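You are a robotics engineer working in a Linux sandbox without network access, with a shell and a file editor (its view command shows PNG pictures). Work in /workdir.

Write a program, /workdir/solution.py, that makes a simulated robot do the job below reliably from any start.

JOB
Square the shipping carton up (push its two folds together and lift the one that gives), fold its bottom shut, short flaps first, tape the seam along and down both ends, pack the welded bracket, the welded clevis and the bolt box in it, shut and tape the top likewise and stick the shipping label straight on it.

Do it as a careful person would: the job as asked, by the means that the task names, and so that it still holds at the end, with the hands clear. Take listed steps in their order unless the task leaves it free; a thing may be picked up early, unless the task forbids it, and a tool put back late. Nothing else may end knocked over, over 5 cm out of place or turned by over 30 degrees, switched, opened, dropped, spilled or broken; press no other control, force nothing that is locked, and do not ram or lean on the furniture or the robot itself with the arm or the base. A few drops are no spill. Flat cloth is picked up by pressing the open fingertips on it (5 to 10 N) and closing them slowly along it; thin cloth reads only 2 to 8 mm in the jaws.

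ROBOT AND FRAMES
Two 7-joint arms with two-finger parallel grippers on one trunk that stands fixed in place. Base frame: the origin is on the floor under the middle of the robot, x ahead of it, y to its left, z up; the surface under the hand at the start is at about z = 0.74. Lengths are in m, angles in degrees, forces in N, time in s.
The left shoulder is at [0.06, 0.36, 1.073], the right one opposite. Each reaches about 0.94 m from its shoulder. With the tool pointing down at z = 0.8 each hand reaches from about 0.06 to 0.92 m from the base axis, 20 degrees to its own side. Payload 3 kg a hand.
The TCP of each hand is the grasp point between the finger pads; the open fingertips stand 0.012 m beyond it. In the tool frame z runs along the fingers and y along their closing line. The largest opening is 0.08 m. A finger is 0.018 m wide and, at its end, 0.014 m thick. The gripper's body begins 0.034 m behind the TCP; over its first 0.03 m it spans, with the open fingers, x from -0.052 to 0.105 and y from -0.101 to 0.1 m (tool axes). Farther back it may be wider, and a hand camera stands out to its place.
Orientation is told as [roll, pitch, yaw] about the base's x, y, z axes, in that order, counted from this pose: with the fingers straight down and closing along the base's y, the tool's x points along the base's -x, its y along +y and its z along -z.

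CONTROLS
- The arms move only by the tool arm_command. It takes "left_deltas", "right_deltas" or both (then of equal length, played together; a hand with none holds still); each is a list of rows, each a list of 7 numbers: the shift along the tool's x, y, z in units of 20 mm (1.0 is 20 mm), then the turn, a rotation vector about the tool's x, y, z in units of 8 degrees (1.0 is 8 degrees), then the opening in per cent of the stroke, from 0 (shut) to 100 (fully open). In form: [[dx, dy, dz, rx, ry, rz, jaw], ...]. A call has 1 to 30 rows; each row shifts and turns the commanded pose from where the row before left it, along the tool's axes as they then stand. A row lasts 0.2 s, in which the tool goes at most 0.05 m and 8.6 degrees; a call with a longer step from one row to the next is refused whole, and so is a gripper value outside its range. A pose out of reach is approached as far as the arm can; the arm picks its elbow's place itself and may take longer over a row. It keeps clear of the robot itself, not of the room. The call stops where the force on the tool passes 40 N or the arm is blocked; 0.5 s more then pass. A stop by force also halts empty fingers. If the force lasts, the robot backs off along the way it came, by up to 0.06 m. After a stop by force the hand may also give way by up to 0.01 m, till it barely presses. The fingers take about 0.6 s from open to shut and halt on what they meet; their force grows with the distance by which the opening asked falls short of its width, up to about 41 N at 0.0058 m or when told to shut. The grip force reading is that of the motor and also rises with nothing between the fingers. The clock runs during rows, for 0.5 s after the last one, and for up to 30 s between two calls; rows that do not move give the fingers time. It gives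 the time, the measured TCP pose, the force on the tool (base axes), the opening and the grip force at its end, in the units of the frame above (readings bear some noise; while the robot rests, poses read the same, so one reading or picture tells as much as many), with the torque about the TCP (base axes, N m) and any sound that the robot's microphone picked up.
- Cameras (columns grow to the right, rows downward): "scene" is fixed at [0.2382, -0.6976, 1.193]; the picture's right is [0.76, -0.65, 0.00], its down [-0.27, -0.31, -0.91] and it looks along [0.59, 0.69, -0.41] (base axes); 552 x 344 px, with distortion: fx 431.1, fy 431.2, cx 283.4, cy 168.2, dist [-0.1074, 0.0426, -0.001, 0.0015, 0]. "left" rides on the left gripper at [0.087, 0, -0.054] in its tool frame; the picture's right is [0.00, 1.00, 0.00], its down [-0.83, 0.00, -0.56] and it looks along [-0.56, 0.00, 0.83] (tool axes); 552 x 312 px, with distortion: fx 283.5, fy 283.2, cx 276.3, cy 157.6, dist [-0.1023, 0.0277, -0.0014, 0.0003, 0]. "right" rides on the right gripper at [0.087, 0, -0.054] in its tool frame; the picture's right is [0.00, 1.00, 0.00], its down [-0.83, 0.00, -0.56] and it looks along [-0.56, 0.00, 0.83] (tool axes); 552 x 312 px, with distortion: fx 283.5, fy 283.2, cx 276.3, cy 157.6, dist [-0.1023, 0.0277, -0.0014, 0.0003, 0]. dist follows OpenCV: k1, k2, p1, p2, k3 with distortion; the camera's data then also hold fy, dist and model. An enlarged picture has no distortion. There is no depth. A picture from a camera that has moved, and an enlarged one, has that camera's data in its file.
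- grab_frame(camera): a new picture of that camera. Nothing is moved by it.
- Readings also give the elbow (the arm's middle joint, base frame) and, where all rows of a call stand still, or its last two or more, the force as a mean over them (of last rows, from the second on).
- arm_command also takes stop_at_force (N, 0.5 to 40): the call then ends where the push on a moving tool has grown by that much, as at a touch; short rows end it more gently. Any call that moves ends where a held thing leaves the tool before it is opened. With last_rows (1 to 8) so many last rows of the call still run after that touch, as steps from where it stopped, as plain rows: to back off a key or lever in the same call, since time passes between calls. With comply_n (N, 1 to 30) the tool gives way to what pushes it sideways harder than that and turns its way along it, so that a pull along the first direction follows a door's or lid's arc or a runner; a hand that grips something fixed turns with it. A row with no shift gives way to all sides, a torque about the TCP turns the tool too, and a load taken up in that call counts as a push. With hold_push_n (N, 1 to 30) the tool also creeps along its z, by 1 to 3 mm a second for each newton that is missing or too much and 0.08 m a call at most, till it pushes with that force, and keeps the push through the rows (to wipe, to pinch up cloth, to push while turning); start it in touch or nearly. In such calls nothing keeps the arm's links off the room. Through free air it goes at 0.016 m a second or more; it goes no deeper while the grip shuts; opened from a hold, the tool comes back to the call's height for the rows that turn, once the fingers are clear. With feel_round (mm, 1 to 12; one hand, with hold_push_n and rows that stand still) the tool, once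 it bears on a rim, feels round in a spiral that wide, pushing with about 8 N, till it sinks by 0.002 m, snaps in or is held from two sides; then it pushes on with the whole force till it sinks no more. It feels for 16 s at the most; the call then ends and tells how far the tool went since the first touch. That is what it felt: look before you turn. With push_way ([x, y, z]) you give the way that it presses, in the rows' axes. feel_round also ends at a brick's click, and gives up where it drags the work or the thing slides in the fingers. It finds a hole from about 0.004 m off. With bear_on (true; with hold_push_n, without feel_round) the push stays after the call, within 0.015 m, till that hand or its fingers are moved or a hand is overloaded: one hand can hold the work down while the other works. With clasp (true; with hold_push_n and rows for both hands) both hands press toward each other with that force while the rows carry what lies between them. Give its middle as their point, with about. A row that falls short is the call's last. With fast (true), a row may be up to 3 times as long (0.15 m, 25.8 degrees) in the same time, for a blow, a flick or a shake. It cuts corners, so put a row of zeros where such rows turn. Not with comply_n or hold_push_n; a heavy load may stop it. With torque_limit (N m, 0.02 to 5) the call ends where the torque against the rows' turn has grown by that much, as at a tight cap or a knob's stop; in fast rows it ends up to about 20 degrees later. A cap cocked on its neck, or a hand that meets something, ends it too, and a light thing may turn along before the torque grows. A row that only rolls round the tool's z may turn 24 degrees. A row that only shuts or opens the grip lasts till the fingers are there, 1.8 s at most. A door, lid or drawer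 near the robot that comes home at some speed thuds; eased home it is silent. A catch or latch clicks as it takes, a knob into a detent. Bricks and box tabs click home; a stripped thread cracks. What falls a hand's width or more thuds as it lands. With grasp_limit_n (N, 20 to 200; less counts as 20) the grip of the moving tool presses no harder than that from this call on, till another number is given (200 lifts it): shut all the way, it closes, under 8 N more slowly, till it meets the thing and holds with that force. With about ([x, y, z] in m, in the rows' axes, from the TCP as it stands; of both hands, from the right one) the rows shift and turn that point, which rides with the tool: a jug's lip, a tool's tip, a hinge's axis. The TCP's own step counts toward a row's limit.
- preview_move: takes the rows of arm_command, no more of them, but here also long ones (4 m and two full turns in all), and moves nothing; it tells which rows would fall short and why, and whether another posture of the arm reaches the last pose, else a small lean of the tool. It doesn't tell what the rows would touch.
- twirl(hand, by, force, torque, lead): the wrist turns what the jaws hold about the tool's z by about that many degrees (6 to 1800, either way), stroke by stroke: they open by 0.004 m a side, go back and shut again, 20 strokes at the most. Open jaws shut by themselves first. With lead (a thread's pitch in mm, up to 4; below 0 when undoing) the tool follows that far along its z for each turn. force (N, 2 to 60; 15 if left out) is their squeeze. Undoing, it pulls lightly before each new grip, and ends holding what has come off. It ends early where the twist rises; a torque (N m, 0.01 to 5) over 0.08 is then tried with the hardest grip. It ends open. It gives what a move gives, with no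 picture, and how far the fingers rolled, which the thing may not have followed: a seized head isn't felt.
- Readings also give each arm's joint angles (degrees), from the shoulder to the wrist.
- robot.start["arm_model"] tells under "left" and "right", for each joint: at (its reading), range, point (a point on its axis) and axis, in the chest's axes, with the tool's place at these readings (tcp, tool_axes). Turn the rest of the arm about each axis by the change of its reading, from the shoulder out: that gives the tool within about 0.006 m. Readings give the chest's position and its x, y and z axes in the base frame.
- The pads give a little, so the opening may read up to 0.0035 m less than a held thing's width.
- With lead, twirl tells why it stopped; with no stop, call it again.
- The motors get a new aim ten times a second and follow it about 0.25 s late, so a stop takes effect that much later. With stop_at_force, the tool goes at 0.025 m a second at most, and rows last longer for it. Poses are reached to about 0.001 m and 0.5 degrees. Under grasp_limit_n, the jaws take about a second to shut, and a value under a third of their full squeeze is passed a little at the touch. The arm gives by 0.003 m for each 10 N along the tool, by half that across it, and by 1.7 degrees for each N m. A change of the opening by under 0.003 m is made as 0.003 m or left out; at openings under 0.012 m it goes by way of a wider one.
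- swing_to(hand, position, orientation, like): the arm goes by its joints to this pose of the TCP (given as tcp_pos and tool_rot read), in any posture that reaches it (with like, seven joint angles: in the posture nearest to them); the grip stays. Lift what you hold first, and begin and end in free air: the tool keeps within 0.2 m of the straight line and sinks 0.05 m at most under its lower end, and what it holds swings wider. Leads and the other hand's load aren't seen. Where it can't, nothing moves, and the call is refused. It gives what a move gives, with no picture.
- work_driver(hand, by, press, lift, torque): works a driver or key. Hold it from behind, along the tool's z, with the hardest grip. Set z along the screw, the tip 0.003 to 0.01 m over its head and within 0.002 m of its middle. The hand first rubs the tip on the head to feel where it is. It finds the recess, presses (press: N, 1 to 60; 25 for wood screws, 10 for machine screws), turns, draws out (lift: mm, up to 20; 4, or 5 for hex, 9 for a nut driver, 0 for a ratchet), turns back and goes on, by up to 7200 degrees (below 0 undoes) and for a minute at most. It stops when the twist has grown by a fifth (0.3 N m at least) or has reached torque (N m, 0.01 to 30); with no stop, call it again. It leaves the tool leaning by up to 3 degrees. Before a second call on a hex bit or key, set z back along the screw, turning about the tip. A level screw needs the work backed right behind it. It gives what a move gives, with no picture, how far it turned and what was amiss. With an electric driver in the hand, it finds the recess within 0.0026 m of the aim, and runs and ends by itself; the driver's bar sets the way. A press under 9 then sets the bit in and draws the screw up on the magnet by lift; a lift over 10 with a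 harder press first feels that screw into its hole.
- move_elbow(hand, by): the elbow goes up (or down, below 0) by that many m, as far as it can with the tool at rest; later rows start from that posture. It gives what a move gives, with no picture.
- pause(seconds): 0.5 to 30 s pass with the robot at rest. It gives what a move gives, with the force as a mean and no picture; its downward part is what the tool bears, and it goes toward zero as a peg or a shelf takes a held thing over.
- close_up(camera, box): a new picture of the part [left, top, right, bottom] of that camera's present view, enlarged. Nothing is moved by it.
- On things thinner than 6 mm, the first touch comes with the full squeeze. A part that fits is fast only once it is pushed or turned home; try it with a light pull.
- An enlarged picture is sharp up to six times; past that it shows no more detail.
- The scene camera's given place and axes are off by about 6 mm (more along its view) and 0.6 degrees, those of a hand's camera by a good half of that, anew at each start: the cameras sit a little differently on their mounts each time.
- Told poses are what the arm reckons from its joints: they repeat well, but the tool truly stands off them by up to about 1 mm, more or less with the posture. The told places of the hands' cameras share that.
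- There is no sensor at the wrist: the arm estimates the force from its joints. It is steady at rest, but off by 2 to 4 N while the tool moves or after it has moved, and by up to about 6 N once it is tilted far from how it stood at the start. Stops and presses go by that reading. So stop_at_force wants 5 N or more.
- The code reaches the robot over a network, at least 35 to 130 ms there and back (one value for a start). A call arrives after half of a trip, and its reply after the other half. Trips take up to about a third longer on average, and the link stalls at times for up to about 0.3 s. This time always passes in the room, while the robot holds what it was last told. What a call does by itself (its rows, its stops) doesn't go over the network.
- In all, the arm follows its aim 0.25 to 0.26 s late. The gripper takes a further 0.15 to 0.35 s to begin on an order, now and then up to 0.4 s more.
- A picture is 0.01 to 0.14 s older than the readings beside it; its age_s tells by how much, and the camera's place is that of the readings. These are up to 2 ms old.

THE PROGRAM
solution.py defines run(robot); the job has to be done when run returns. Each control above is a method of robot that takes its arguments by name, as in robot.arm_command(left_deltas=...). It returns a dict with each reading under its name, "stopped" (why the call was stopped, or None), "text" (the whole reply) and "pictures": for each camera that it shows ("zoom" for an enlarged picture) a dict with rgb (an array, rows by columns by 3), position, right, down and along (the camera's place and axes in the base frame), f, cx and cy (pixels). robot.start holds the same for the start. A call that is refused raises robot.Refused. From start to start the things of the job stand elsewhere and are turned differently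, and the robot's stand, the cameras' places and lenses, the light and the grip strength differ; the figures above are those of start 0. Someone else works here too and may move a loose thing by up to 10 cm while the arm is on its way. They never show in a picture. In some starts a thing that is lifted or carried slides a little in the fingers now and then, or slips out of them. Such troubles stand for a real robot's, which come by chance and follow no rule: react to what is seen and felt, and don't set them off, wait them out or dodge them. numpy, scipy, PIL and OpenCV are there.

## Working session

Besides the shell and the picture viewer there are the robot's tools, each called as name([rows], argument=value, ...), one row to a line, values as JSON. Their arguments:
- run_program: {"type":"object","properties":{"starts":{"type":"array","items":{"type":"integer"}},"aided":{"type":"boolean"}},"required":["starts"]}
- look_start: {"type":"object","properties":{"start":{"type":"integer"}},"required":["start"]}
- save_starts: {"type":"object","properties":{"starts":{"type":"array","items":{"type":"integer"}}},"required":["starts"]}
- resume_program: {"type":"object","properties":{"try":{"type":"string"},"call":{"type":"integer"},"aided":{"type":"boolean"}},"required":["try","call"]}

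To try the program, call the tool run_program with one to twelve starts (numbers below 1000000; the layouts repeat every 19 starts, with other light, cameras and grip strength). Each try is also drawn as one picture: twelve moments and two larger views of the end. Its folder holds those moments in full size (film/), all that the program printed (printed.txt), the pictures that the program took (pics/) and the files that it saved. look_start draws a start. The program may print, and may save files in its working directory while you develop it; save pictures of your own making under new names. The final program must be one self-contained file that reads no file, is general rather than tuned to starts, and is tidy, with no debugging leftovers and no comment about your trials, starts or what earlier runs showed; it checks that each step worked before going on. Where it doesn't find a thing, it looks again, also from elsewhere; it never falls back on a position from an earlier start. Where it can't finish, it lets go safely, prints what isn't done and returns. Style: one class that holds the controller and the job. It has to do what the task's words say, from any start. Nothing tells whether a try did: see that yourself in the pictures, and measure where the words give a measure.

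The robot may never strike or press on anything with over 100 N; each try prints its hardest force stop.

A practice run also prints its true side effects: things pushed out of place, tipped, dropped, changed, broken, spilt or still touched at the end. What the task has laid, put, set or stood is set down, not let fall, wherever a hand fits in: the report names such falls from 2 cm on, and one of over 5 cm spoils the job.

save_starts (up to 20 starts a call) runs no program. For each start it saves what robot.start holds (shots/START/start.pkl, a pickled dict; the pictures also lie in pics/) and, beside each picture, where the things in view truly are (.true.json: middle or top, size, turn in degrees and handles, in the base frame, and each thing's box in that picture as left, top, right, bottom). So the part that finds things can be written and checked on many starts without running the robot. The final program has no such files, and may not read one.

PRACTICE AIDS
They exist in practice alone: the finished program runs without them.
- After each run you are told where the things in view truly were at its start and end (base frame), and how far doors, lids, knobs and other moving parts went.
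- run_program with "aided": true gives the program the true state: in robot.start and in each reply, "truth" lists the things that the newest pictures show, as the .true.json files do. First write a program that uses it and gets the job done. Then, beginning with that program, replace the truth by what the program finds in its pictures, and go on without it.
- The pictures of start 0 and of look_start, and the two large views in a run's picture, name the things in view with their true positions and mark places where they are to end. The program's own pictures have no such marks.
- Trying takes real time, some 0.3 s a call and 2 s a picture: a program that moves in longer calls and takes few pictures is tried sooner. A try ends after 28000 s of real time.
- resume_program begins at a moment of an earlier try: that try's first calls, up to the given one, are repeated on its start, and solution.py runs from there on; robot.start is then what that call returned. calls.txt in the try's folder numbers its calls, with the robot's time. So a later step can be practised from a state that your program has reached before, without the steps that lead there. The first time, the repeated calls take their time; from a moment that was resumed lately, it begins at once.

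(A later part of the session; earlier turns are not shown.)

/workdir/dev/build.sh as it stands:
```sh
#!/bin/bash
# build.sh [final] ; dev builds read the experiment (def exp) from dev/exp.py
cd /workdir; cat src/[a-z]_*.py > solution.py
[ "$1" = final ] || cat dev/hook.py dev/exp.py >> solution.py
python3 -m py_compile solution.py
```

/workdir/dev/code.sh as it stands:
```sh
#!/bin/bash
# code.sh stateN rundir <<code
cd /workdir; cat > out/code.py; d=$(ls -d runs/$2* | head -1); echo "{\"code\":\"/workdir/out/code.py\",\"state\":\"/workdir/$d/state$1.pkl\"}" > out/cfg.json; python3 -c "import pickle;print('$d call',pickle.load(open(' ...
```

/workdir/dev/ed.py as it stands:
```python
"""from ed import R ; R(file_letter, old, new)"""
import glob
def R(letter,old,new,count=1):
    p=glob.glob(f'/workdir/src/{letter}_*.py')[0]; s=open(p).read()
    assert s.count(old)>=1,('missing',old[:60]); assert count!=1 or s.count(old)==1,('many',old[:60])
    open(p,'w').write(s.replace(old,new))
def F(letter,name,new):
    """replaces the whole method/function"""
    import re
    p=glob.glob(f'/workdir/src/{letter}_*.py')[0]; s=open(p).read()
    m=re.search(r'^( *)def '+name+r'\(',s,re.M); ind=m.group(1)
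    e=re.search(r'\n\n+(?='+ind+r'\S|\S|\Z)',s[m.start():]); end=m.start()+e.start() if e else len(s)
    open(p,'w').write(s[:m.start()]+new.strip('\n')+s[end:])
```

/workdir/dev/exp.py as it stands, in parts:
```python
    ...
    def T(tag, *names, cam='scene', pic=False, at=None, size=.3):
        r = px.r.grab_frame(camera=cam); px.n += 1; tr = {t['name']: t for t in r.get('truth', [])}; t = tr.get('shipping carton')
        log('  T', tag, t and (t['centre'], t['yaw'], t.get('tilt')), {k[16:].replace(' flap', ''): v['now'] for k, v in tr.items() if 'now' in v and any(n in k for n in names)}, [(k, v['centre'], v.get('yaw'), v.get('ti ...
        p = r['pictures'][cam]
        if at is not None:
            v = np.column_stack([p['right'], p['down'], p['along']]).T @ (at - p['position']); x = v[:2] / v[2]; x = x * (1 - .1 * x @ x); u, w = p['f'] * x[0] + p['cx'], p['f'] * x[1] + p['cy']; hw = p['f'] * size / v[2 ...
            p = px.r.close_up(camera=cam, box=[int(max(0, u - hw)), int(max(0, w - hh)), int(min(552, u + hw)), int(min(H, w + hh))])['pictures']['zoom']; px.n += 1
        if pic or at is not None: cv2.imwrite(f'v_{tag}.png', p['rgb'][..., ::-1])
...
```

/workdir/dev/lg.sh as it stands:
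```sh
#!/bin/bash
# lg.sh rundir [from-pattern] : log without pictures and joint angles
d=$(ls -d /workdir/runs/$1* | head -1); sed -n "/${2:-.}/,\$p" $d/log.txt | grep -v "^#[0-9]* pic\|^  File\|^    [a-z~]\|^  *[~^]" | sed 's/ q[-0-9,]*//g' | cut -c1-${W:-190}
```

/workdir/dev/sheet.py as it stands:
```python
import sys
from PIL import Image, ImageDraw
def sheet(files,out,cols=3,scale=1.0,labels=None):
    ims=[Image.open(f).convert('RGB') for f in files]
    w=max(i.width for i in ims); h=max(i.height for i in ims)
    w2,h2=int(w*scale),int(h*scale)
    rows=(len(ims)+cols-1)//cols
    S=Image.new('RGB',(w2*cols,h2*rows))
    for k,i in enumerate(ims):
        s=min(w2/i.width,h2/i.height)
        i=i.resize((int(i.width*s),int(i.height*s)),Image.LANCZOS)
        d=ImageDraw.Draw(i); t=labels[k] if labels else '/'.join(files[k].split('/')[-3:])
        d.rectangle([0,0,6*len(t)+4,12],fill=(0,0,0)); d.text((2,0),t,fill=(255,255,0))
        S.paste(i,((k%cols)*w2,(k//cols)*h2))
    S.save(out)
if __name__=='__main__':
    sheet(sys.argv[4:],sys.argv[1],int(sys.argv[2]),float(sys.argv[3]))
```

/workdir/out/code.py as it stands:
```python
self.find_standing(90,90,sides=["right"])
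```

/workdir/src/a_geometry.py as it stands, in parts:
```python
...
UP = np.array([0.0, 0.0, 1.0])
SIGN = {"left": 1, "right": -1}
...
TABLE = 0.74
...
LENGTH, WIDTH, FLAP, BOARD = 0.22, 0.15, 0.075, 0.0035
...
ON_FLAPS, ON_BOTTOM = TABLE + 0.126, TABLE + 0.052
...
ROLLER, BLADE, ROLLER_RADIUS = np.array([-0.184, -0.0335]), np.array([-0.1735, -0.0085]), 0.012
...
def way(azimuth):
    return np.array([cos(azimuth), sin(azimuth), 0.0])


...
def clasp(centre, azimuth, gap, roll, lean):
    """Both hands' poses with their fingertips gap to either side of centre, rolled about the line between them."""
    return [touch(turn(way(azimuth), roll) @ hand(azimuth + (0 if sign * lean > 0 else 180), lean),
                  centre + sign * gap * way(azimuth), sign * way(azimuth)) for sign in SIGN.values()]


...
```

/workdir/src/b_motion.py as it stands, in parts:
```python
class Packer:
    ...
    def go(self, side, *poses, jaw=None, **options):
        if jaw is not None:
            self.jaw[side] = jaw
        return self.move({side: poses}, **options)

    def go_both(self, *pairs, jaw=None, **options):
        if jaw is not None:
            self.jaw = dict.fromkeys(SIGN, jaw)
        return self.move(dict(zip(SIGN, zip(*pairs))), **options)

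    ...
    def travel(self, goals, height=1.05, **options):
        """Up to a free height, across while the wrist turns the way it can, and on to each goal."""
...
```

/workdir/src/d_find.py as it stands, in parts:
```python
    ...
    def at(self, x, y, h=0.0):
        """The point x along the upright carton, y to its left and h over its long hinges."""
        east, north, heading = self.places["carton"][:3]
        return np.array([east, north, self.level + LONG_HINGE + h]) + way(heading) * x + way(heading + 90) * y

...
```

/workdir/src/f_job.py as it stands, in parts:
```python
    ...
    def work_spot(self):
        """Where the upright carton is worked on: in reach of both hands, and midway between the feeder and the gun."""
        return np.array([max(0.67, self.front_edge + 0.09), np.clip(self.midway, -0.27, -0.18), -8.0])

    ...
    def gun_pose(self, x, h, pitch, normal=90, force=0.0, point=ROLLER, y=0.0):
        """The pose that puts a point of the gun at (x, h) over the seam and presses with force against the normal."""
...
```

```bash
cd /workdir; for r in 191 193 194; do echo "## $r"; grep -n "taped\|^====" runs/082_start$r/log.txt | cut -c1-60 | tr '\n' ';'; echo; done; W=150 dev/lg.sh 082_start191 "step 3" | head -52
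```

```text
## 191
1:==== step 0 look round after call 0 {} 0.5 0.62;13:==== step 1 square the carton up after call 6 {'carton': ;86:==== step 2 fold the bottom shut after call 70 {'carton':;131:==== step 3 tape the bottom after call 108 {'carton': [0;196:  >> taped () False;281:  >> taped () False;348:  >> taped () False;412:    self.repeat(self.tape_once, self.taped, 5);419:  File "solution.py", line 1112, in taped;
## 193
1:==== step 0 look round after call 0 {} 0.5 0.62;13:==== step 1 square the carton up after call 6 {'carton': ;106:==== step 2 fold the bottom shut after call 88 {'carton';151:==== step 3 tape the bottom after call 126 {'carton': [0;214:  >> taped () True;218:==== step 4 turn the carton over after call 185 {'carton;240:==== step 5 pack the parts after call 204 {'carton': [0.;389:==== step 6 fold the top shut after call 320 {'carton': ;434:==== step 7 tape the top after call 360 {'carton': [0.67;499:  >> taped () False;583:  >> taped () True;587:==== step 8 stick the label on after call 496 {'carton':;618:==== end after call 525;
## 194
1:==== step 0 look round after call 0 {} 0.5 0.62;13:==== step 1 square the carton up after call 6 {'carton': ;85:==== step 2 fold the bottom shut after call 69 {'carton':;131:==== step 3 tape the bottom after call 108 {'carton': [0;193:  >> taped () True;197:==== step 4 turn the carton over after call 166 {'carton;219:==== step 5 pack the parts after call 185 {'carton': [0.;383:==== step 6 fold the top shut after call 314 {'carton': ;427:==== step 7 tape the top after call 353 {'carton': [0.67;489:#410 806 taped/rest L 500,500,1070 F-1,0,1 w79.4 q-16,-1;494:  >> taped () False;592:  >> taped () True;599:==== step 8 stick the label on after call 499 {'carton':;633:==== end after call 531;
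==== step 3 tape the bottom after call 108 {'carton': [0.671, -0.191, -8.034, 86.901], 'gun': [0.816, -0.502, -16.665], 'feeder': [0.896, 0.137, 9.318
#109 199 look/travel R 703,-377,1134 F1,-1,1 w47.9
#111 200 look/travel R 756,-416,1127 F0,-2,0 w47.9
  >> find_standing (90, 90) [ 0.6669 -0.1924 -7.2434 86.9023] [ 90.     102.4454  91.4142  92.2772] match 0.78
     truth [0.653, -0.271, 0.866] -8.0 90 {'left bottom': 90.0, 'front bottom': 90.3, 'left wall': 87.4, 'back bottom': 90.3, 'back wall': 92.6, 'righ
#113 204 look/travel R 788,-519,941 F0,-1,1 w47.9
  >> spot gun [  0.8167  -0.5016 -17.2375] match 0.77 truth ([0.817, -0.503, 0.769], -17.0, 0)
#115 209 take_gun/travel R 771,-507,829 F0,-2,2 w80.1
#116 212 tape_once/take_gun R 770,-507,770 F3,-2,4 w80.1
#117 213 take_gun/grip R 771,-507,770 F2,-1,5 w22.1g33
#118 214 tape_once/take_gun R 771,-507,799 F1,-1,-4 w21.8g32
#119 220 tape_once/draw_tape R 823,-214,1049 F3,-1,-3 w21.8g31
#120 220 tape_once/draw_tape R 815,-213,1050 F2,-2,-3 w21.8g32
#121 223 draw_tape/tape_end R 798,-212,1064 F8,-2,-4 w22.1g32 !! heard: rip
#122 226 draw_tape/tape_end R 798,-212,1077 F7,-2,-4 w22.1g32 !! heard: rip
#123 228 draw_tape/tape_end R 798,-211,1089 F6,-3,-4 w22.1g32 !! heard: rip
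#124 231 draw_tape/tape_end R 798,-211,1102 F7,-3,-2 w22.1g32
#125 234 tape_once/draw_tape R 789,-209,1124 F2,-1,-3 w21.8g32
#126 235 tape_once/draw_tape R 789,-209,1119 F1,-1,2 w21.8g32 !! heard: rip
#127 236 draw_tape/press R 789,-209,1119 F1,-1,5 w21.8g32
#128 239 tape_once/draw_tape R 685,-195,1119 F4,-1,8 w21.8g32 !! heard: rip, rip
#129 240 tape_once/draw_tape L 599,-183,955 F3,2,-2 w36.1
#130 243 tape_once/draw_tape L 673,-141,964 F1,-1,-1 w80.1
#131 244 tape_once/draw_tape L 673,-141,933 F0,1,0 w80.1
#132 246 draw_tape/press L 673,-141,933 F-1,2,9 w80.1
#133 246 draw_tape/press L 673,-141,933 F-2,2,15 w80.1
#134 247 draw_tape/press L 673,-141,933 F-3,3,16 w80.1
#135 251 tape_once/draw_tape R 563,-180,1119 F3,-1,7 w21.8g32 !! heard: rip, rip, rip
#136 258 tape_once/draw_tape R 396,-158,1031 F1,-1,-2 w21.8g31
#137 260 draw_tape/tape_end R 405,-159,1026 F-17,0,14 w21.8g32 !! heard: rip
#138 262 draw_tape/tape_end R 405,-159,1014 F-15,-1,16 w22.7g32
#139 264 draw_tape/tape_end R 408,-160,996 F-1,-3,-3 w22.1g32
#140 266 draw_tape/tape_end R 408,-160,984 F1,-3,-1 w22.1g31
#141 267 tape_once/draw_tape R 396,-158,982 F1,-3,-2 w22.1g32
#142 270 draw_tape/cut_tape R 436,-163,1014 F0,-1,-2 w22.1g32
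#143 271 draw_tape/cut_tape R 446,-165,1015 F1,-1,-1 w22.1g32
#144 272 draw_tape/cut_tape R 442,-164,1019 F2,-4,-2 w22.1g32
#145 274 draw_tape/cut_tape R 454,-165,1022 F1,-2,-3 w22.1g32
#146 275 draw_tape/cut_tape R 436,-163,1014 F2,-1,-3 w22.1g32
#147 277 draw_tape/cut_tape R 451,-165,1018 F1,-2,-3 w22.1g33
#148 278 draw_tape/cut_tape R 450,-165,1025 F2,-0,-3 w22.1g32
#149 280 draw_tape/cut_tape R 464,-167,1028 F1,-1,-3 w22.1g32
#150 282 tape_once/draw_tape R 477,-169,1128 F1,-2,-3 w22.1g32
#151 288 tape_once/return_gun R 772,-505,817 F-1,-1,-3 w21.8g32 !! heard: snap
#152 289 return_gun/set_down R 772,-506,780 F1,-3,-1 w21.8g32
#153 290 return_gun/set_down R 772,-506,770 F0,-1,-1 w21.8g32 !! stopped in row 1 (right hand): the force on the tool changed by as much as was asked;
#154 292 set_down/grip R 772,-506,770 F1,-1,2 w47.9
#155 293 return_gun/set_down R 772,-506,869 F1,0,0 w47.9
#156 294 repeat/tape_once L 675,-141,1013 F3,2,-2 w80.1
#157 298 look/travel L 634,-7,1133 F1,0,-2 w80.1 R 699,-377,1134 F1,-1,2 w47.9
  >> find_standing (90, 90, 35) [ 0.6834 -0.1906 -5.2079 87.2212] [85.7278 81.4413 86.6439 81.5569] match 0.88
     truth [0.674, -0.268, 0.866] -5.0 90 {'front bottom': 90.2, 'back bottom': 90.3, 'left bottom': 90.0, 'right bottom': 90.0, 'back wall': 92.6, 'l
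```

```bash
cd /workdir; for r in 192 193 194 207; do echo "## $r"; grep "draw_tape\|taped ()\|tape_end\|cut_tape" runs/082_start$r/log.txt | grep -v " L " | awk '/taped/{print "   ==>",$NF; next} /tape_end/{printf "E%s%s ", $6, ($0~/rip/?"r":""); next} /cut_tape/{printf "C%s%s ", $6, ($0~/snap/?"SNAP":""); next} {printf "%s%s ", $6, ($0~/snap/?"SNAP":($0~/rip/?"r":""))}' | sed 's/F//g'; done
```

```text
## 192
3,1,-5 2,1,-4 E6,-2,-8r E8,1,-6r E7,-2,-7r E8,0,-5r 3,1,-5 3,1,2r 4,1,4 5,1,6r 5,0,5r 3,2,-5 E-5,3,-2r E-6,3,-2 E-4,3,-4r E-3,2,-4 3,2,-4 C2,1,-6 C0,2,-6 C5,1,-4 C-3,1,-3SNAP 3,1,-6    ==> True
3,-0,-6 2,-0,-5 E8,0,-6r E9,-0,-6r E8,0,-5 E9,1,-7r 3,-0,-5 3,0,5r 6,1,6r 4,2,6r 4,0,-6 E-4,3,-2r E-4,2,-3r E-5,3,-5r E-5,2,-3r 2,2,-6 C3,2,-5 C-1,3,-3SNAP 4,2,-5    ==> True
## 193
2,1,-5 2,-0,-6 E6,-1,-6r E6,0,-4r E7,-0,-6r E6,0,-6 3,-1,-4 3,-0,3r 3,-0,5 4,0,5r 4,1,6r 2,0,-3 E-4,1,-2r E-4,2,-2r E-2,2,-4 E-3,1,-3 2,-0,-5 C2,1,-5 C-1,1,-5 C3,0,-6 C-3,2,-3 C2,-0,-5 C-3,2,-3SNAP 1,0,-5    ==> True
3,1,-5 2,-0,-4 E6,-1,-6r E7,1,-5r E7,0,-7r E6,1,-5 3,0,-4 2,1,3r 2,1,5 4,0,4r 4,-0,6r 1,0,-3r E-20,1,15 E-17,1,11 E-17,1,11 E-17,2,11 3,1,-5 C1,1,-6 C2,1,-6 C2,0,-5 C3,1,-4 C3,0,-4 C1,1,-5 C2,-0,-6 C1,1,-5 2,0,-5    ==> alse
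2,-0,-4 3,1,-5 E6,-1,-4r E6,1,-6r E6,-0,-5r E6,-0,-5r 3,-0,-5 3,0,3r 2,-0,4 4,0,6r 3,0,8r 3,-0,-5r E-4,-0,-3r E-3,-0,-4r E-2,0,-3r E-2,0,-3r 3,0,-5 C2,0,-6 C-3,-0,-3 C3,0,-6 C-8,0,-1 C3,-0,-6 C-8,-0,-1SNAP 2,0,-6    ==> True
## 194
-0,1,-6 -2,2,-6 -2,2,-5 E3,1,-7r E4,1,-6r E3,2,-6r E4,2,-6 -0,1,-6 -0,1,-0r -1,2,4 1,3,6r 0,3,6r -1,1,-6 E-7,4,-5r E-7,4,-4 E-8,3,-4r E-5,2,-4 -1,1,-7 C-2,2,-7 C-5,3,-6 C-0,3,-7 C-5,3,-5SNAP -0,2,-6    ==> True
-2,2,-6 -2,3,-6 -1,3,-6 E3,2,-6r E4,2,-7r E3,2,-6r E3,2,-7 -0,2,-4 -1,3,-1r -1,3,4 1,2,5r 1,2,5r -0,3,-7 E-23,3,14r E-21,5,12 E-21,4,10 E-21,4,9 1,3,-6 C-0,2,-6 C-1,2,-7 C-0,2,-5 C-1,2,-6 C-1,2,-6 C-0,1,-6 C-1,4,-6 C-1,3,-6 -1,2,-7    ==> alse
-1,2,-5 -1,3,-5 -1,4,-6 E5,3,-4r E4,2,-5r E4,3,-6 E4,2,-6r -1,3,-4 -0,2,3r -0,2,5 1,3,7r 1,3,10r -2,2,-7 E-9,3,-4r E-8,2,-4r E-9,3,-4r E-6,3,-4r -1,3,-7 C-1,3,-6 C-6,2,-3 C-1,2,-6 C-11,4,-3 C1,2,-6 C-13,2,-2 C-1,3,-6 C-13,4,0 -1,3,-6    ==> True
## 207
-1,-2,-6 0,-2,-7 1,-1,-6 E5,-2,-8r E5,-2,-6r E4,-2,-8r E4,-2,-6 -1,-1,-6 0,-1,2r -0,-1,4 2,-1,3r 2,-2,3r -1,-2,-6 E-9,1,-4r E-7,2,-4 E-7,2,-4r E-8,1,-5 1,-1,-7 C-1,-0,-6 C-6,1,-5 C-1,-1,-6 C-8,1,-4SNAP 0,-1,-7    ==> True
-0,-1,-6 1,-1,-6 E6,-2,-6r E6,-3,-7r E5,-2,-9r E6,-2,-6 1,-1,-7 0,-1,-6 0,-2,2r 0,-2,4 2,-0,6r 3,0,9r -0,-1,-7 E-9,-0,-2r E-8,1,-5 E-10,1,-4r E-8,2,-4r 0,0,-6 C-0,-1,-6 C-4,1,-7 C1,-1,-6 C-7,0,-5SNAP -0,-1,-7    ==> True
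```

```bash
cd /workdir; W=150 dev/lg.sh 082_start193 "step 7" | grep -A1 "find_standing\|spot gun" | head -8;  W=150 dev/lg.sh 082_start193 "step 7" | grep "tape_end" | head -16 | tail -12; dev/code.sh 3 082_start191 <<'E'
self.places['carton']=np.array([0.6669,-0.1924,-7.2434,86.9])
self.aim['right']=self.gun_pose(-0.131,-0.007,60)
x=-(LENGTH / 2 + BOARD + ROLLER_RADIUS); P=self.at(-.12,0,0)
def S(tag):
    T(tag,'gun',at=P,size=.25)
S('a0')
for k,(h,f) in enumerate(((-.007,-1),(-.007,6),(-.013,8),(-.02,10),(-.019,-1))):
    self.go('right',self.gun_pose(x,h,60,180,f),step=.004); S(f'a{k+1}')
E
```

```text
  >> find_standing (90, 90) [ 0.6733 -0.2593 -9.0658 92.8794] [ 90.     103.1388  91.7491  89.7076] match 0.99
     truth [0.666, -0.336, 0.792] 171.0 90 {'right top': 90.0, 'right wall': 87.4, 'back top': 90.3, 'front top': 90.3, 'right bottom': 89.7, 'back wa
--
  >> spot gun [ 0.7493 -0.5545  9.7243] match 0.72 truth ([0.751, -0.554, 0.769], 10.0, 0)
#367 716 take_gun/travel R 711,-579,830 F1,0,-0 w80.1
--
  >> find_standing (90, 90, 35) [ 0.7017 -0.258  -5.4983 92.0281] [82.6211 79.9407 89.7637 80.3142] match 0.90
     truth [0.698, -0.335, 0.792] 175.0 90 {'front top': 90.2, 'back top': 90.3, 'right top': 90.0, 'left top': 90.0, 'back wall': 92.6, 'right wall':
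#389 766 draw_tape/tape_end R 411,-218,952 F-20,1,15 w22.0g24
#390 768 draw_tape/tape_end R 411,-218,940 F-17,1,11 w23.1g24
#391 770 draw_tape/tape_end R 410,-217,927 F-17,1,11 w24.8g24
#392 772 draw_tape/tape_end R 411,-217,915 F-17,2,11 w26.2g24
#450 882 draw_tape/tape_end R 832,-269,990 F6,-1,-4 w22.4g24 !! heard: rip, snap, rip
#451 885 draw_tape/tape_end R 832,-269,1002 F6,1,-6 w22.4g24 !! heard: rip
#452 888 draw_tape/tape_end R 833,-268,1015 F6,-0,-5 w22.4g24 !! heard: rip
#453 891 draw_tape/tape_end R 832,-268,1028 F6,-0,-5 w22.4g24 !! heard: rip
#466 919 draw_tape/tape_end R 440,-230,946 F-4,-0,-3 w23.1g24 !! heard: rip
#467 921 draw_tape/tape_end R 440,-230,933 F-3,-0,-4 w23.1g24 !! heard: rip
#468 923 draw_tape/tape_end R 440,-230,922 F-2,0,-3 w23.1g24 !! heard: snap, rip
#469 925 draw_tape/tape_end R 440,-230,910 F-2,0,-3 w23.1g24 !! heard: rip
runs/082_start191 call 108
```

resume_program(try="082_start191", call=136, aided=true)

```text
start 191: the program ran to its end; ended at 264 s after 17 calls; force stops 0; side effects: dp carton back bottom is still touched; dp gun is still touched; picture: runs/083_start191/film.png
truly, at the start (base frame, m): shipping carton middle [0.743, -0.088, 0.742], turned -95.0 degrees; welded bracket middle [0.848, 0.288, 0.759], turned -32.0 degrees; shipping carton inside top [0.699, -0.083, 0.818], turned -95.0 degrees; welded clevis middle [0.751, 0.363, 0.759], turned -174.0 degrees; bolt box middle [0.693, 0.172, 0.756], turned 154.0 degrees; shipping label middle [0.893, 0.136, 0.815], turned -80.0 degrees; shipping carton back bottom flap middle [0.64, -0.228, 0.751], turned to 0.0 degrees (shut 90.0, open 0.0); shipping carton back wall middle [0.729, -0.237, 0.751], turned to 178.0 degrees (shut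 90.0, open 0.0); shipping carton right wall middle [0.726, -0.272, 0.744], turned to 2.0 degrees (shut 90.0, open 0.0); shipping carton front bottom flap middle [0.655, -0.079, 0.742], turned to 0.0 degrees (shut 90.0, open 0.0); shipping carton left bottom flap middle [0.662, -0.045, 0.748], turned to 0.0 degrees (shut 90.0, open 0.0); shipping carton back top flap middle [0.817, -0.245, 0.751], turned to 0.0 degrees (shut 90.0, open 0.0); shipping carton left wall middle [0.747, -0.053, 0.748], turned to 2.0 degrees (shut 90.0, open 0.0); shipping carton front top flap middle [0.832, -0.096, 0.742], turned to 0.0 degrees (shut 90.0, open 0.0); shipping carton left top flap middle [0.831, -0.061, 0.748], turned to 0.0 degrees (shut 90.0, open 0.0)
truly, at the end (base frame, m): shipping carton middle [0.653, -0.27, 0.866], turned -8.0 degrees; welded bracket middle [0.848, 0.288, 0.759], turned -32.0 degrees; shipping carton inside top [0.664, -0.194, 0.911], turned -8.0 degrees; welded clevis middle [0.751, 0.363, 0.759], turned -174.0 degrees; bolt box middle [0.624, 0.276, 0.756], turned -160.0 degrees; shipping label middle [0.893, 0.136, 0.815], turned -80.0 degrees; shipping carton back bottom flap middle [0.676, -0.157, 0.917], turned to 90.3 degrees (shut 90.0, open 0.0); shipping carton back wall middle [0.682, -0.119, 0.866], turned to 92.6 degrees (shut 90.0, open 0.0); shipping carton left bottom flap middle [0.594, -0.185, 0.913], turned to 90.0 degrees (shut 90.0, open 0.0); shipping carton right bottom flap middle [0.741, -0.204, 0.913], turned to 90.0 degrees (shut 90.0, open 0.0); shipping carton front bottom flap middle [0.659, -0.232, 0.917], turned to 90.3 degrees (shut 90.0, open 0.0); shipping carton left wall middle [0.557, -0.178, 0.866], turned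 to 87.4 degrees (shut 90.0, open 0.0); shipping carton right wall middle [0.778, -0.211, 0.866], turned to 87.4 degrees (shut 90.0, open 0.0); red tape gun middle [0.447, -0.176, 0.909], turned -16.0 degrees; shipping carton back top flap middle [0.682, -0.119, 0.778], turned to 0.6 degrees (shut 90.0, open 0.0); shipping carton left top flap middle [0.557, -0.178, 0.781], turned to 0.0 degrees (shut 90.0, open 0.0)
truly, parts that move: shipping carton back bottom flap turns from 90 (shut) to 0 (open) degrees: 0 at the start, -1.2 to 90.3 on the way, 90.3 at the end; shipping carton back wall turns from 90 (shut) to 0 (open) degrees: 178 at the start, 45 to 178 on the way, 92.6 at the end; shipping carton right wall turns from 90 (shut) to 0 (open) degrees: 2 at the start, 2 to 135 on the way, 87.4 at the end; shipping carton front bottom flap turns from 90 (shut) to 0 (open) degrees: 0 at the start, -1.1 to 90.3 on the way, 90.3 at the end; shipping carton left bottom flap turns from 90 (shut) to 0 (open) degrees: 0 at the start, 0 to 115.7 on the way, 90 at the end; shipping carton back top flap turns from 90 (shut) to 0 (open) degrees: 0 at the start, -0.1 to 7.2 on the way, 0.6 at the end; shipping carton left wall turns from 90 (shut) to 0 (open) degrees: 2 at the start, 2 to 135 on the way, 87.4 at the end; shipping carton front top flap turns from 90 (shut) to 0 (open) degrees: 0 at the start, 0 to 4.7 on the way, 3.1 at the end
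```

```bash
cd /workdir; W=330 dev/lg.sh 083 | sed 's/(\[0.65.*{}//' ; python3 dev/sheet.py out/a.png 3 0.8 runs/083*/v_a*.png
```

```text
  T a0  [('red tape gun', [0.443, -0.163, 1.024], -8.0, 90)] L [-3.2, 3.1, 17.3] R [0.9, -1.4, -2.1]
#111 259  R 400,-158,1029 F1,-2,2 w49.0 !! heard: snap
  T a1  [('red tape gun', [0.447, -0.175, 0.919], -15.0, 92)] L [-3.3, 2.0, 16.6] R [1.4, -2.4, 1.8]
#114 260  R 405,-159,1032 F-0,-4,-2 w49.0
  T a2  [('red tape gun', [0.451, -0.176, 0.922], -15.0, 92)] L [-3.5, 2.0, 16.9] R [-0.2, -3.5, -1.9]
#117 262  R 407,-159,1028 F2,-2,-2 w49.0
  T a3  [('red tape gun', [0.454, -0.176, 0.918], -16.0, 91)] L [-3.0, 2.1, 16.2] R [2.2, -1.9, -1.8]
#120 263  R 408,-159,1021 F1,-2,-2 w49.0
  T a4  [('red tape gun', [0.455, -0.177, 0.911], -16.0, 91)] L [-3.5, 2.0, 16.7] R [1.3, -2.2, -1.9]
#123 264  R 401,-159,1018 F0,-2,-2 w49.0
  T a5  [('red tape gun', [0.447, -0.176, 0.908], -16.0, 91)] L [-3.9, 2.7, 17.0] R [0.0, -2.5, -2.5]
```

View /workdir/out/a.png

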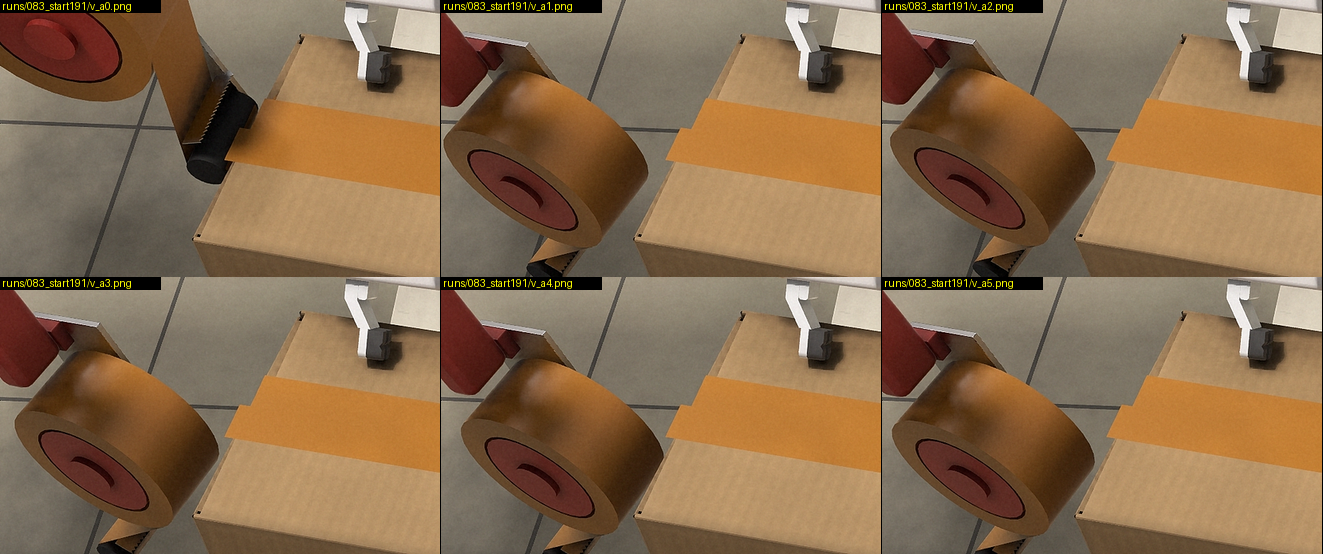

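```bash
cd /workdir; sed -i "1a self.jaw={'left':100,'right':0}" out/code.py; sed -i 's/size=.25/size=.16/' out/code.py; cat out/code.py | head -3
```

```text
self.places['carton']=np.array([0.6669,-0.1924,-7.2434,86.9])
self.jaw={'left':100,'right':0}
self.aim['right']=self.gun_pose(-0.131,-0.007,60)
```

resume_program(try="082_start191", call=136, aided=true)

```text
start 191: the program ran to its end; ended at 264 s after 17 calls; force stops 0; side effects: dp carton back bottom is still touched; dp gun is still touched; picture: runs/084_start191/film.png
truly, at the start (base frame, m): shipping carton middle [0.743, -0.088, 0.742], turned -95.0 degrees; welded bracket middle [0.848, 0.288, 0.759], turned -32.0 degrees; shipping carton inside top [0.699, -0.083, 0.818], turned -95.0 degrees; welded clevis middle [0.751, 0.363, 0.759], turned -174.0 degrees; bolt box middle [0.693, 0.172, 0.756], turned 154.0 degrees; shipping label middle [0.893, 0.136, 0.815], turned -80.0 degrees; shipping carton back bottom flap middle [0.64, -0.228, 0.751], turned to 0.0 degrees (shut 90.0, open 0.0); shipping carton back wall middle [0.729, -0.237, 0.751], turned to 178.0 degrees (shut 90.0, open 0.0); shipping carton right wall middle [0.726, -0.272, 0.744], turned to 2.0 degrees (shut 90.0, open 0.0); shipping carton front bottom flap middle [0.655, -0.079, 0.742], turned to 0.0 degrees (shut 90.0, open 0.0); shipping carton left bottom flap middle [0.662, -0.045, 0.748], turned to 0.0 degrees (shut 90.0, open 0.0); shipping carton back top flap middle [0.817, -0.245, 0.751], turned to 0.0 degrees (shut 90.0, open 0.0); shipping carton left wall middle [0.747, -0.053, 0.748], turned to 2.0 degrees (shut 90.0, open 0.0); shipping carton front top flap middle [0.832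, -0.096, 0.742], turned to 0.0 degrees (shut 90.0, open 0.0); shipping carton left top flap middle [0.831, -0.061, 0.748], turned to 0.0 degrees (shut 90.0, open 0.0)
truly, at the end (base frame, m): shipping carton middle [0.658, -0.27, 0.866], turned -8.0 degrees; welded bracket middle [0.848, 0.288, 0.759], turned -32.0 degrees; shipping carton inside top [0.668, -0.194, 0.911], turned -8.0 degrees; welded clevis middle [0.751, 0.363, 0.759], turned -174.0 degrees; shipping label middle [0.893, 0.136, 0.815], turned -80.0 degrees; shipping carton back bottom flap middle [0.679, -0.156, 0.917], turned to 90.3 degrees (shut 90.0, open 0.0); shipping carton back wall middle [0.684, -0.119, 0.866], turned to 92.6 degrees (shut 90.0, open 0.0); red tape gun middle [0.448, -0.164, 1.01], turned -8.0 degrees; shipping carton left bottom flap middle [0.598, -0.186, 0.913], turned to 90.0 degrees (shut 90.0, open 0.0); shipping carton right bottom flap middle [0.744, -0.202, 0.913], turned to 90.0 degrees (shut 90.0, open 0.0); shipping carton front bottom flap middle [0.663, -0.232, 0.917], turned to 90.3 degrees (shut 90.0, open 0.0); shipping carton left wall middle [0.56, -0.179, 0.866], turned to 87.4 degrees (shut 90.0, open 0.0); shipping carton right wall middle [0.782, -0.209, 0.866], turned to 87.4 degrees (shut 90.0, open 0.0); shipping carton back top flap middle [0.684, -0.119, 0.778], turned to 1.2 degrees (shut 90.0, open 0.0); shipping carton left top flap middle [0.56, -0.179, 0.781], turned to 0.0 degrees (shut 90.0, open 0.0); shipping carton right top flap middle [0.782, -0.209, 0.782], turned to -0.0 degrees (shut 90.0, open 0.0)
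truly, parts that move: shipping carton back bottom flap turns from 90 (shut) to 0 (open) degrees: 0 at the start, 0 to 90.3 on the way, 90.3 at the end; shipping carton back wall turns from 90 (shut) to 0 (open) degrees: 178 at the start, 92.6 to 178 on the way, 92.6 at the end; shipping carton right wall turns from 90 (shut) to 0 (open) degrees: 2 at the start, 2 to 87.4 on the way, 87.4 at the end; shipping carton front bottom flap turns from 90 (shut) to 0 (open) degrees: 0 at the start, 0 to 90.3 on the way, 90.3 at the end; shipping carton left bottom flap turns from 90 (shut) to 0 (open) degrees: 0 at the start, 0 to 90 on the way, 90 at the end; shipping carton back top flap turns from 90 (shut) to 0 (open) degrees: 0 at the start, 0 to 1.2 on the way, 1.2 at the end; shipping carton left wall turns from 90 (shut) to 0 (open) degrees: 2 at the start, 2 to 87.4 on the way, 87.4 at the end; shipping carton front top flap turns from 90 (shut) to 0 (open) degrees: 0 at the start, 0 to 3.1 on the way, 1.5 at the end
```

```bash
cd /workdir; W=330 dev/lg.sh 084 | sed 's/{}//' ; python3 dev/sheet.py out/a.png 3 0.8 runs/084*/v_a*.png
```

```text
  T a0 ([0.653, -0.27, 0.866], -8.0, 90)  [('red tape gun', [0.443, -0.163, 1.024], -8.0, 90)] L [-3.2, 3.1, 17.3] R [0.9, -1.4, -2.1]
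#111 259  R 399,-158,1030 F-3,-2,-0 w21.8g32 !! heard: rip
  T a1 ([0.654, -0.27, 0.866], -8.0, 90)  [('red tape gun', [0.447, -0.163, 1.022], -8.0, 90)] L [-2.0, 2.5, 16.0] R [-3.2, -1.6, -0.3]
#114 260  R 403,-159,1031 F-7,-2,-1 w22.1g32
  T a2 ([0.656, -0.27, 0.866], -8.0, 90)  [('red tape gun', [0.45, -0.164, 1.023], -8.0, 90)] L [1.9, 0.3, 14.9] R [-7.0, -1.6, -0.8]
#117 261  R 405,-159,1026 F-8,1,-0 w22.1g32
  T a3 ([0.657, -0.27, 0.866], -8.0, 90)  [('red tape gun', [0.452, -0.165, 1.018], -8.0, 90)] L [3.4, -0.6, 14.5] R [-8.3, 0.7, -0.2]
#120 262  R 406,-159,1020 F-7,-1,0 w22.1g32 !! heard: rip
  T a4 ([0.658, -0.27, 0.866], -8.0, 90)  [('red tape gun', [0.453, -0.164, 1.011], -8.0, 90)] L [4.0, -0.4, 14.2] R [-6.8, -0.6, 0.2]
#123 264  R 401,-159,1018 F1,-2,-3 w22.1g32
  T a5 ([0.658, -0.27, 0.866], -8.0, 90)  [('red tape gun', [0.448, -0.165, 1.01], -8.0, 90)] L [3.6, 0.7, 14.5] R [1.2, -1.6, -2.7]
```

View /workdir/out/a.png

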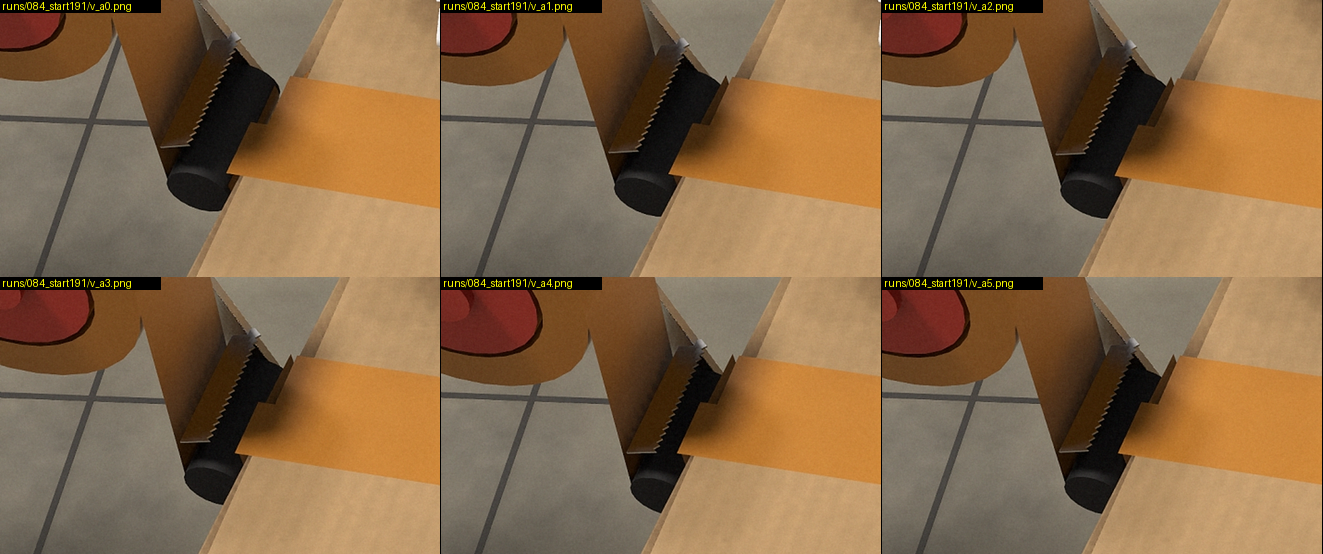

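```bash
cd /workdir; for r in 191 192 194 202; do echo $r; grep "stand_up" runs/082_start$r/log.txt | sed 's/F[-0-9,]* w[0-9.]*//g; s/[a-z_]*\/[a-z_]*//' | cut -c1-130; done; grep "crease_both\|fold_bottom\|>> find_st" runs/082_start203/log.txt | cut -c1-200;  grep "crease_both" runs/082_start192/log.txt | cut -c1-200
```

```text
191
#63 105  L 648,19,886  q-31,62,67,120,30,-13,-137 R 650,-299,886  q-20,24,16,124,81,45,-179
#64 106  L 649,4,826  q-27,72,64,115,25,-16,-139 R 651,-283,826  q-17,32,16,120,86,43,-186
#65 108  L 650,-12,826  q-24,72,64,113,26,-17,-138 R 650,-268,826  q-16,32,16,121,88,41,-186
#66 111  L 684,-63,916  q-13,57,58,105,30,-7,-126 R 682,-319,916  q-18,24,13,118,77,48,-172
#67 114  L 686,-62,916  q6,73,33,45,34,88,-48 R 684,-319,915  q-14,59,6,60,40,113,-73
#68 116  L 686,-62,867  q8,80,32,38,33,89,-50 R 684,-318,869  q-14,64,6,58,39,111,-75
#69 118  L 684,-41,866  q4,76,32,47,33,88,-52 R 684,-339,867  q-15,66,6,55,38,113,-75
#70 120  L 683,-21,1017  q-8,34,39,98,37,40,-93 R 682,-359,1017  q-17,22,5,102,47,75,-122
192
#95 162  L 601,-101,884  q-12,60,59,116,14,-20,-112 R 596,-418,886  q-10,20,-10,129,79,60,-184
#96 163  L 600,-116,824  q-8,70,58,110,14,-22,-120 R 596,-403,826  q-10,28,-8,127,84,59,-191
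#97 165  L 602,-131,824  q-5,70,57,107,16,-22,-118 R 597,-388,826  q-8,27,-7,128,86,57,-191
#98 167  L 625,-139,914  q0,55,53,107,25,-20,-109 R 645,-395,916  q-9,22,-8,120,73,63,-177
#99 171  L 627,-138,913  q6,62,36,70,40,68,-51 R 647,-395,915  q-10,58,-11,60,42,124,-86
#100 173  L 627,-138,866  q7,67,36,67,39,67,-53 R 647,-395,868  q-10,63,-10,58,41,121,-88
#101 174  L 622,-118,865  q4,65,36,72,39,67,-55 R 649,-415,866  q-12,66,-10,53,41,124,-88
#102 176  L 619,-98,1016  q-1,30,42,105,42,26,-87 R 649,-435,1017  q-8,23,-14,99,47,87,-132
194
#62 106  L 601,-51,886  q-22,62,66,122,22,-21,-125 R 598,-369,886  q-9,18,-4,131,82,56,-184
#63 107  L 600,-67,826  q-18,71,62,117,16,-24,-126 R 599,-354,826  q-9,26,-2,129,88,54,-191
#64 109  L 602,-82,826  q-14,71,61,114,17,-24,-125 R 599,-339,827  q-8,26,-1,130,90,52,-191
#65 111  L 634,-132,916  q-4,56,56,106,25,-14,-116 R 632,-389,917  q-10,19,-5,125,77,57,-177
#66 115  L 635,-132,916  q8,66,34,60,37,77,-50 R 634,-389,916  q-12,52,-8,72,41,117,-85
#67 117  L 636,-132,867  q10,72,33,56,36,77,-52 R 634,-389,868  q-11,57,-9,70,42,114,-88
#68 118  L 634,-111,866  q7,69,33,62,37,76,-54 R 634,-409,867  q-13,58,-9,67,41,116,-88
#69 120  L 632,-91,1017  q-2,32,41,102,39,33,-90 R 633,-429,1017  q-11,18,-11,107,48,82,-130
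202
#81 150  L 645,-92,886  q-10,59,51,110,-7,-15,-90 R 648,-409,885  q-23,26,7,120,73,55,-179
#82 151  L 646,-106,826  q-5,68,48,104,-10,-17,-92 R 648,-394,825  q-22,33,8,118,77,52,-185
#83 153  L 647,-122,826  q-2,68,47,101,-9,-16,-91 R 648,-379,826  q-22,32,9,119,79,50,-185
#84 155  L 674,-81,915  q-8,54,48,107,-6,-14,-84 R 696,-337,914  q-18,27,10,113,71,53,-171
#85 159  L 677,-80,915  q-4,72,50,60,21,74,-44 R 697,-336,914  q-14,74,6,34,39,126,-69
#86 161  L 677,-80,868  q-2,77,48,56,20,74,-47 R 695,-336,867  q-14,82,8,26,37,126,-69
#87 162  L 674,-77,866  q-3,76,48,59,20,72,-47 R 695,-336,865  q-14,82,9,25,36,126,-69 !! right hand out of reach, approached as f
    self.stand_up()
  File "solution.py", line 894, in stand_up
  >> find_standing (0, 0) [  0.6211  -0.2374 -79.3405  89.0377] [-2.6477 -0.0138  0.4058  0.6031] match 0.94
#79 139 crease_both_shorts/travel L 576,-62,977 F-0,1,-0 w79.8 q14,29,30,97,-16,59,-98 R 665,-413,976 F1,-1,-1 w80.0 q22,18,-29,112,11,53,-45
#80 140 fold_bottom/crease_both_shorts L 579,-75,978 F-2,2,0 w79.8 q15,30,30,94,-17,60,-97 R 663,-400,977 F1,-1,2 w79.8 q23,17,-28,113,10,52,-43
#81 147 fold_bottom/crease_both_shorts L 581,-143,905 F2,0,5 w80.0 q-1,71,74,79,-69,78,-74 R 661,-331,902 F1,1,2 w80.0 q25,24,-23,115,14,44,-39
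#82 148 fold_bottom/crease_both_shorts L 581,-144,910 F0,-0,1 w80.0 q-1,71,75,78,-68,79,-74 R 660,-328,912 F3,2,0 w80.0 q26,22,-24,116,13,44,-38 !! left hand out of reach, approached as far as the arm
  File "solution.py", line 980, in fold_bottom
    self.crease_both_shorts()
  File "solution.py", line 926, in crease_both_shorts
#106 183 crease_both_shorts/travel L 602,-89,975 F0,0,0 w79.7 q17,36,29,86,-19,63,-104 R 654,-447,978 F1,2,1 w80.0 q11,16,-21,114,7,52,-40
#107 184 fold_bottom/crease_both_shorts L 603,-102,976 F1,-1,1 w79.7 q19,38,29,83,-19,64,-103 R 654,-433,977 F1,2,2 w80.0 q12,15,-20,114,7,52,-38
#108 190 fold_bottom/crease_both_shorts L 599,-171,903 F2,-0,6 w80.0 q27,51,26,70,-23,63,-98 R 659,-365,902 F-1,3,3 w80.0 q15,22,-16,116,9,43,-33
#109 192 fold_bottom/crease_both_shorts L 606,-144,957 F-0,-0,0 w79.7 q24,45,28,73,-21,67,-101 R 650,-392,959 F2,2,1 w80.0 q14,15,-18,117,6,49,-34
#110 193 fold_bottom/crease_both_shorts L 606,-144,1037 F0,-0,-1 w79.7 q25,42,29,66,-19,76,-102 R 651,-392,1039 F1,1,0 w80.0 q14,9,-18,112,3,59,-32
```

```bash
cd /workdir/dev; python3 - <<'E'
from ed import *
F('f','stand_up','''
    def stand_up(self):
        """Clasps the lying tube by its ends and stands it on its top flaps; the hands end high enough to clear the feeder."""
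        def hold(centre, gap, roll, azimuth=90):
            return clasp(centre, azimuth, gap, roll, 48)

        x, y, heading, _ = self.places["carton"]
        start = np.array([x, y, TABLE + 0.085]) - way(heading + 90) * 0.018
        ahead = self.front_edge + 0.105
        end = np.array([ahead, max(self.work_spot()[1], 0.26 - np.sqrt(0.765 ** 2 - (ahead - 0.08) ** 2)), ON_FLAPS + 0.0175])
        high = [1, 1, 0] * end + UP * 0.925
        self.jaw = dict.fromkeys(SIGN, 55)
        self.travel(dict(zip(SIGN, hold(start + UP * 0.06, 0.144, -33, heading + 180))), 0.98)
        self.go_both(hold(start, 0.129, -33, heading + 180))
        self.go_both(hold(start, 0.108, -33, heading + 180), step=0.003)
        self.go_both(hold(start + UP * 0.09, 0.108, -33, heading + 180), hold(high, 0.108, -33), step=0.02)
        self.go_both(*[hold(high, 0.108, roll) for roll in range(-27, 58, 6)])
        self.go_both(hold(end, 0.108, 57), step=0.01)
        self.level, self.places["carton"] = ON_FLAPS, np.array([ahead - 0.007, end[1], -90.0, 90.0])
        self.go_both(hold(end, 0.128, 57), step=0.005)
        self.go_both(hold(end + UP * 0.05, 0.134, 45), hold(end + UP * 0.14, 0.154, 0))
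''')
F('f','tape_end','''
    def tape_end(self, sign, pitch):
        """Rolls the tape onto the far (+1) or near (-1) end, in short strokes: the jaws bear most under a growing push."""
        x, normal = sign * (LENGTH / 2 + BOARD + ROLLER_RADIUS), 90 - 90 * sign
        # Going down, the roller would catch on the wall's upper edge, so there it only dabs.
        strokes = [(h, h + 0.013) for h in np.linspace(-0.054, -0.015, 4)] if sign > 0 else [
            (-0.008, -0.008), (-0.015, -0.028), (-0.029, -0.042), (-0.043, -0.056)]
        for begin, end in strokes:
            self.go("right", self.gun_pose(x, begin, pitch, normal, -2), self.gun_pose(x, begin, pitch, normal, 6),
                    self.gun_pose(x, end, pitch, normal, 10), self.gun_pose(x, end, pitch, normal, -2), step=0.004)
''')
E
python3 dry.py 4 7 13 0 | sed "s/'//g"; cd ..; W=150 dev/lg.sh 082_start192 "step 5" | grep -v "rest\|look\|truth \[0.6" | head -70 | tail -62 | cut -c1-150
```

```text
4 ws [ 0.67  -0.257] [l:bolt box, l:bracket, l:clevis, l:bolt box] open_tube/l/feeder:6 open_tube/r/gun:6
7 ws [ 0.67  -0.252] [l:bolt box, l:bracket, l:clevis] open_tube/r/gun:2 stand_up/l/feeder:5
13 ws [ 0.67  -0.258] [l:bracket, l:bracket, l:clevis] 
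0 ws [ 0.67 -0.18] [l:bracket, l:bolt box, l:bracket, l:clevis] 
#228 436 put_in/pick R 599,96,813 F1,2,-2 w5.8g31
#229 439 put_in/travel R 694,-133,942 F0,2,-1 w5.8g31
#230 441 repeat/put_in R 723,-249,927 F2,2,-0 w2.6g8
#231 441 repeat/put_in R 723,-249,922 F-0,2,2 w0.0g24 !! stopped in row 1 (right hand): the held thing left the tool; the commanded pose is now the me
  !! LET GO ^^^^^^^^^^^^^^^^^^^^^^^^^^^^^^^^^^^
RuntimeError: stopped in row 1 (right hand): the held thing left the tool; the commanded pose is now the measured one

#232 443 let_go/let_go
#233 444 let_go/grip L 499,500,1070 F0,-0,0 w80.0
#234 445 let_go/grip R 723,-249,922 F-0,2,2 w19.8
#235 446 let_go/let_go L 498,500,1090 F-0,0,-0 w80.0
#236 447 let_go/let_go L 498,500,1090 F-0,0,0 w80.0
#237 448 let_go/let_go R 723,-249,942 F1,2,-1 w19.8
#238 449 let_go/let_go R 723,-249,1031 F1,2,-1 w19.8
  >> packed ('bracket',) True
  >> find_standing (0, -75) [ 0.6732 -0.2699 -8.7698 91.8888] [  0.1967 -75.2635   0.5463 -73.2862] match 0.88
  >> spot clevis [ 0.575   0.19   19.7939] match 1.00 truth ([0.574, 0.189, 0.759], 20.0, 0)
#251 476 pick/travel R 572,191,896 F0,1,2 w80.0
  >> spot clevis [ 0.5749  0.1908 19.8987] match 1.00 truth ([0.574, 0.189, 0.759], 20.0, 0)
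#253 478 put_in/pick R 573,191,845 F0,2,2 w53.1
#254 481 put_in/pick R 573,190,785 F1,2,1 w53.1
#255 483 pick/grip R 573,190,785 F1,3,1 w27.8g31
#256 484 put_in/pick R 573,191,815 F1,0,-4 w27.8g31
#257 487 put_in/travel R 694,-131,944 F2,2,-2 w27.8g31
#258 489 repeat/put_in R 711,-309,928 F2,2,-1 w27.8g31
#259 491 repeat/put_in R 711,-308,837 F0,3,-1 w27.8g30
#260 493 repeat/put_in R 712,-309,810 F0,1,6 w27.8g31
#261 495 put_in/grip R 712,-309,811 F0,2,2 w37.8
#262 496 repeat/put_in R 711,-309,977 F2,1,0 w37.8
  >> packed ('clevis',) True
  >> find_standing (0, -75) [ 0.6728 -0.2699 -8.8207 92.0058] [  0.036  -74.7048   0.6741 -73.477 ] match 0.89
  >> spot bolt box [ 0.6742  0.2501 20.3253] match 1.00 truth ([0.674, 0.249, 0.756], 21.0, 0)
#272 519 pick/travel R 648,242,887 F2,3,1 w80.0
  >> spot bolt box [ 0.6742  0.2506 20.5314] match 1.00 truth ([0.674, 0.249, 0.756], 21.0, 0)
#274 520 put_in/pick R 649,242,838 F1,2,0 w71.0
#275 523 put_in/pick R 649,242,778 F2,2,-0 w71.0
#276 524 pick/grip R 649,242,778 F2,2,-0 w44.5g31
#277 526 put_in/pick R 649,242,808 F3,2,-2 w44.5g31
#278 527 put_in/travel R 649,242,930 F2,3,1 w0.0g23 !! stopped in row 4 (right hand): the held thing left the tool; the commanded pose is now the meas
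  !! LET GO ^^^^^^^^^^^^^^^^^^^^^^^^^^^^^^^^^^^^^^^^^^^^^^^^^^^^^^^^^^^
RuntimeError: stopped in row 4 (right hand): the held thing left the tool; the commanded pose is now the measured one

#279 528 let_go/let_go
#280 529 let_go/grip L 500,500,1070 F0,0,0 w80.0
#281 530 let_go/grip R 649,242,930 F2,3,1 w19.8
#282 531 let_go/let_go L 500,500,1091 F0,1,-0 w80.0
#283 532 let_go/let_go L 500,500,1090 F0,1,-0 w80.0
#284 533 let_go/let_go R 640,238,946 F2,3,0 w19.8
#285 534 let_go/let_go R 641,238,1030 F3,2,-1 w19.8
  >> packed ('bolt box',) False
  >> find_standing (0, -75) [ 0.6728 -0.27   -8.8089 92.0046] [ -0.0838 -75.1471   0.4802 -73.4351] match 0.87
  >> spot bolt box [ 0.6561  0.2548 31.5716] match 0.38 truth ([0.644, 0.254, 0.775], -154.0, 90)
#297 560 pick/travel L 656,256,881 F-0,1,1 w80.0
  >> spot bolt box [ 0.6548  0.2657 31.1874] match 0.36 truth ([0.644, 0.254, 0.775], -154.0, 90)
#299 561 relay/pick L 654,266,832 F1,-0,1 w80.0
#300 564 relay/pick L 655,267,776 F-3,2,7 w80.0
#301 566 pick/grip L 656,266,775 F-2,1,8 w44.8g30
#302 568 relay/pick L 654,266,801 F1,-0,-1 w44.8g30
#303 570 relay/travel L 574,190,802 F-0,-1,-0 w44.8g30
#304 570 relay/set_down L 574,191,783 F0,-0,-1 w44.8g30
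#305 572 relay/set_down L 575,190,776 F-1,-0,2 w44.8g31 !! stopped in row 1 (left hand): the force on the tool changed by as much as was asked; the co
#306 573 set_down/grip L 575,190,776 F-0,-1,1 w70.7
```

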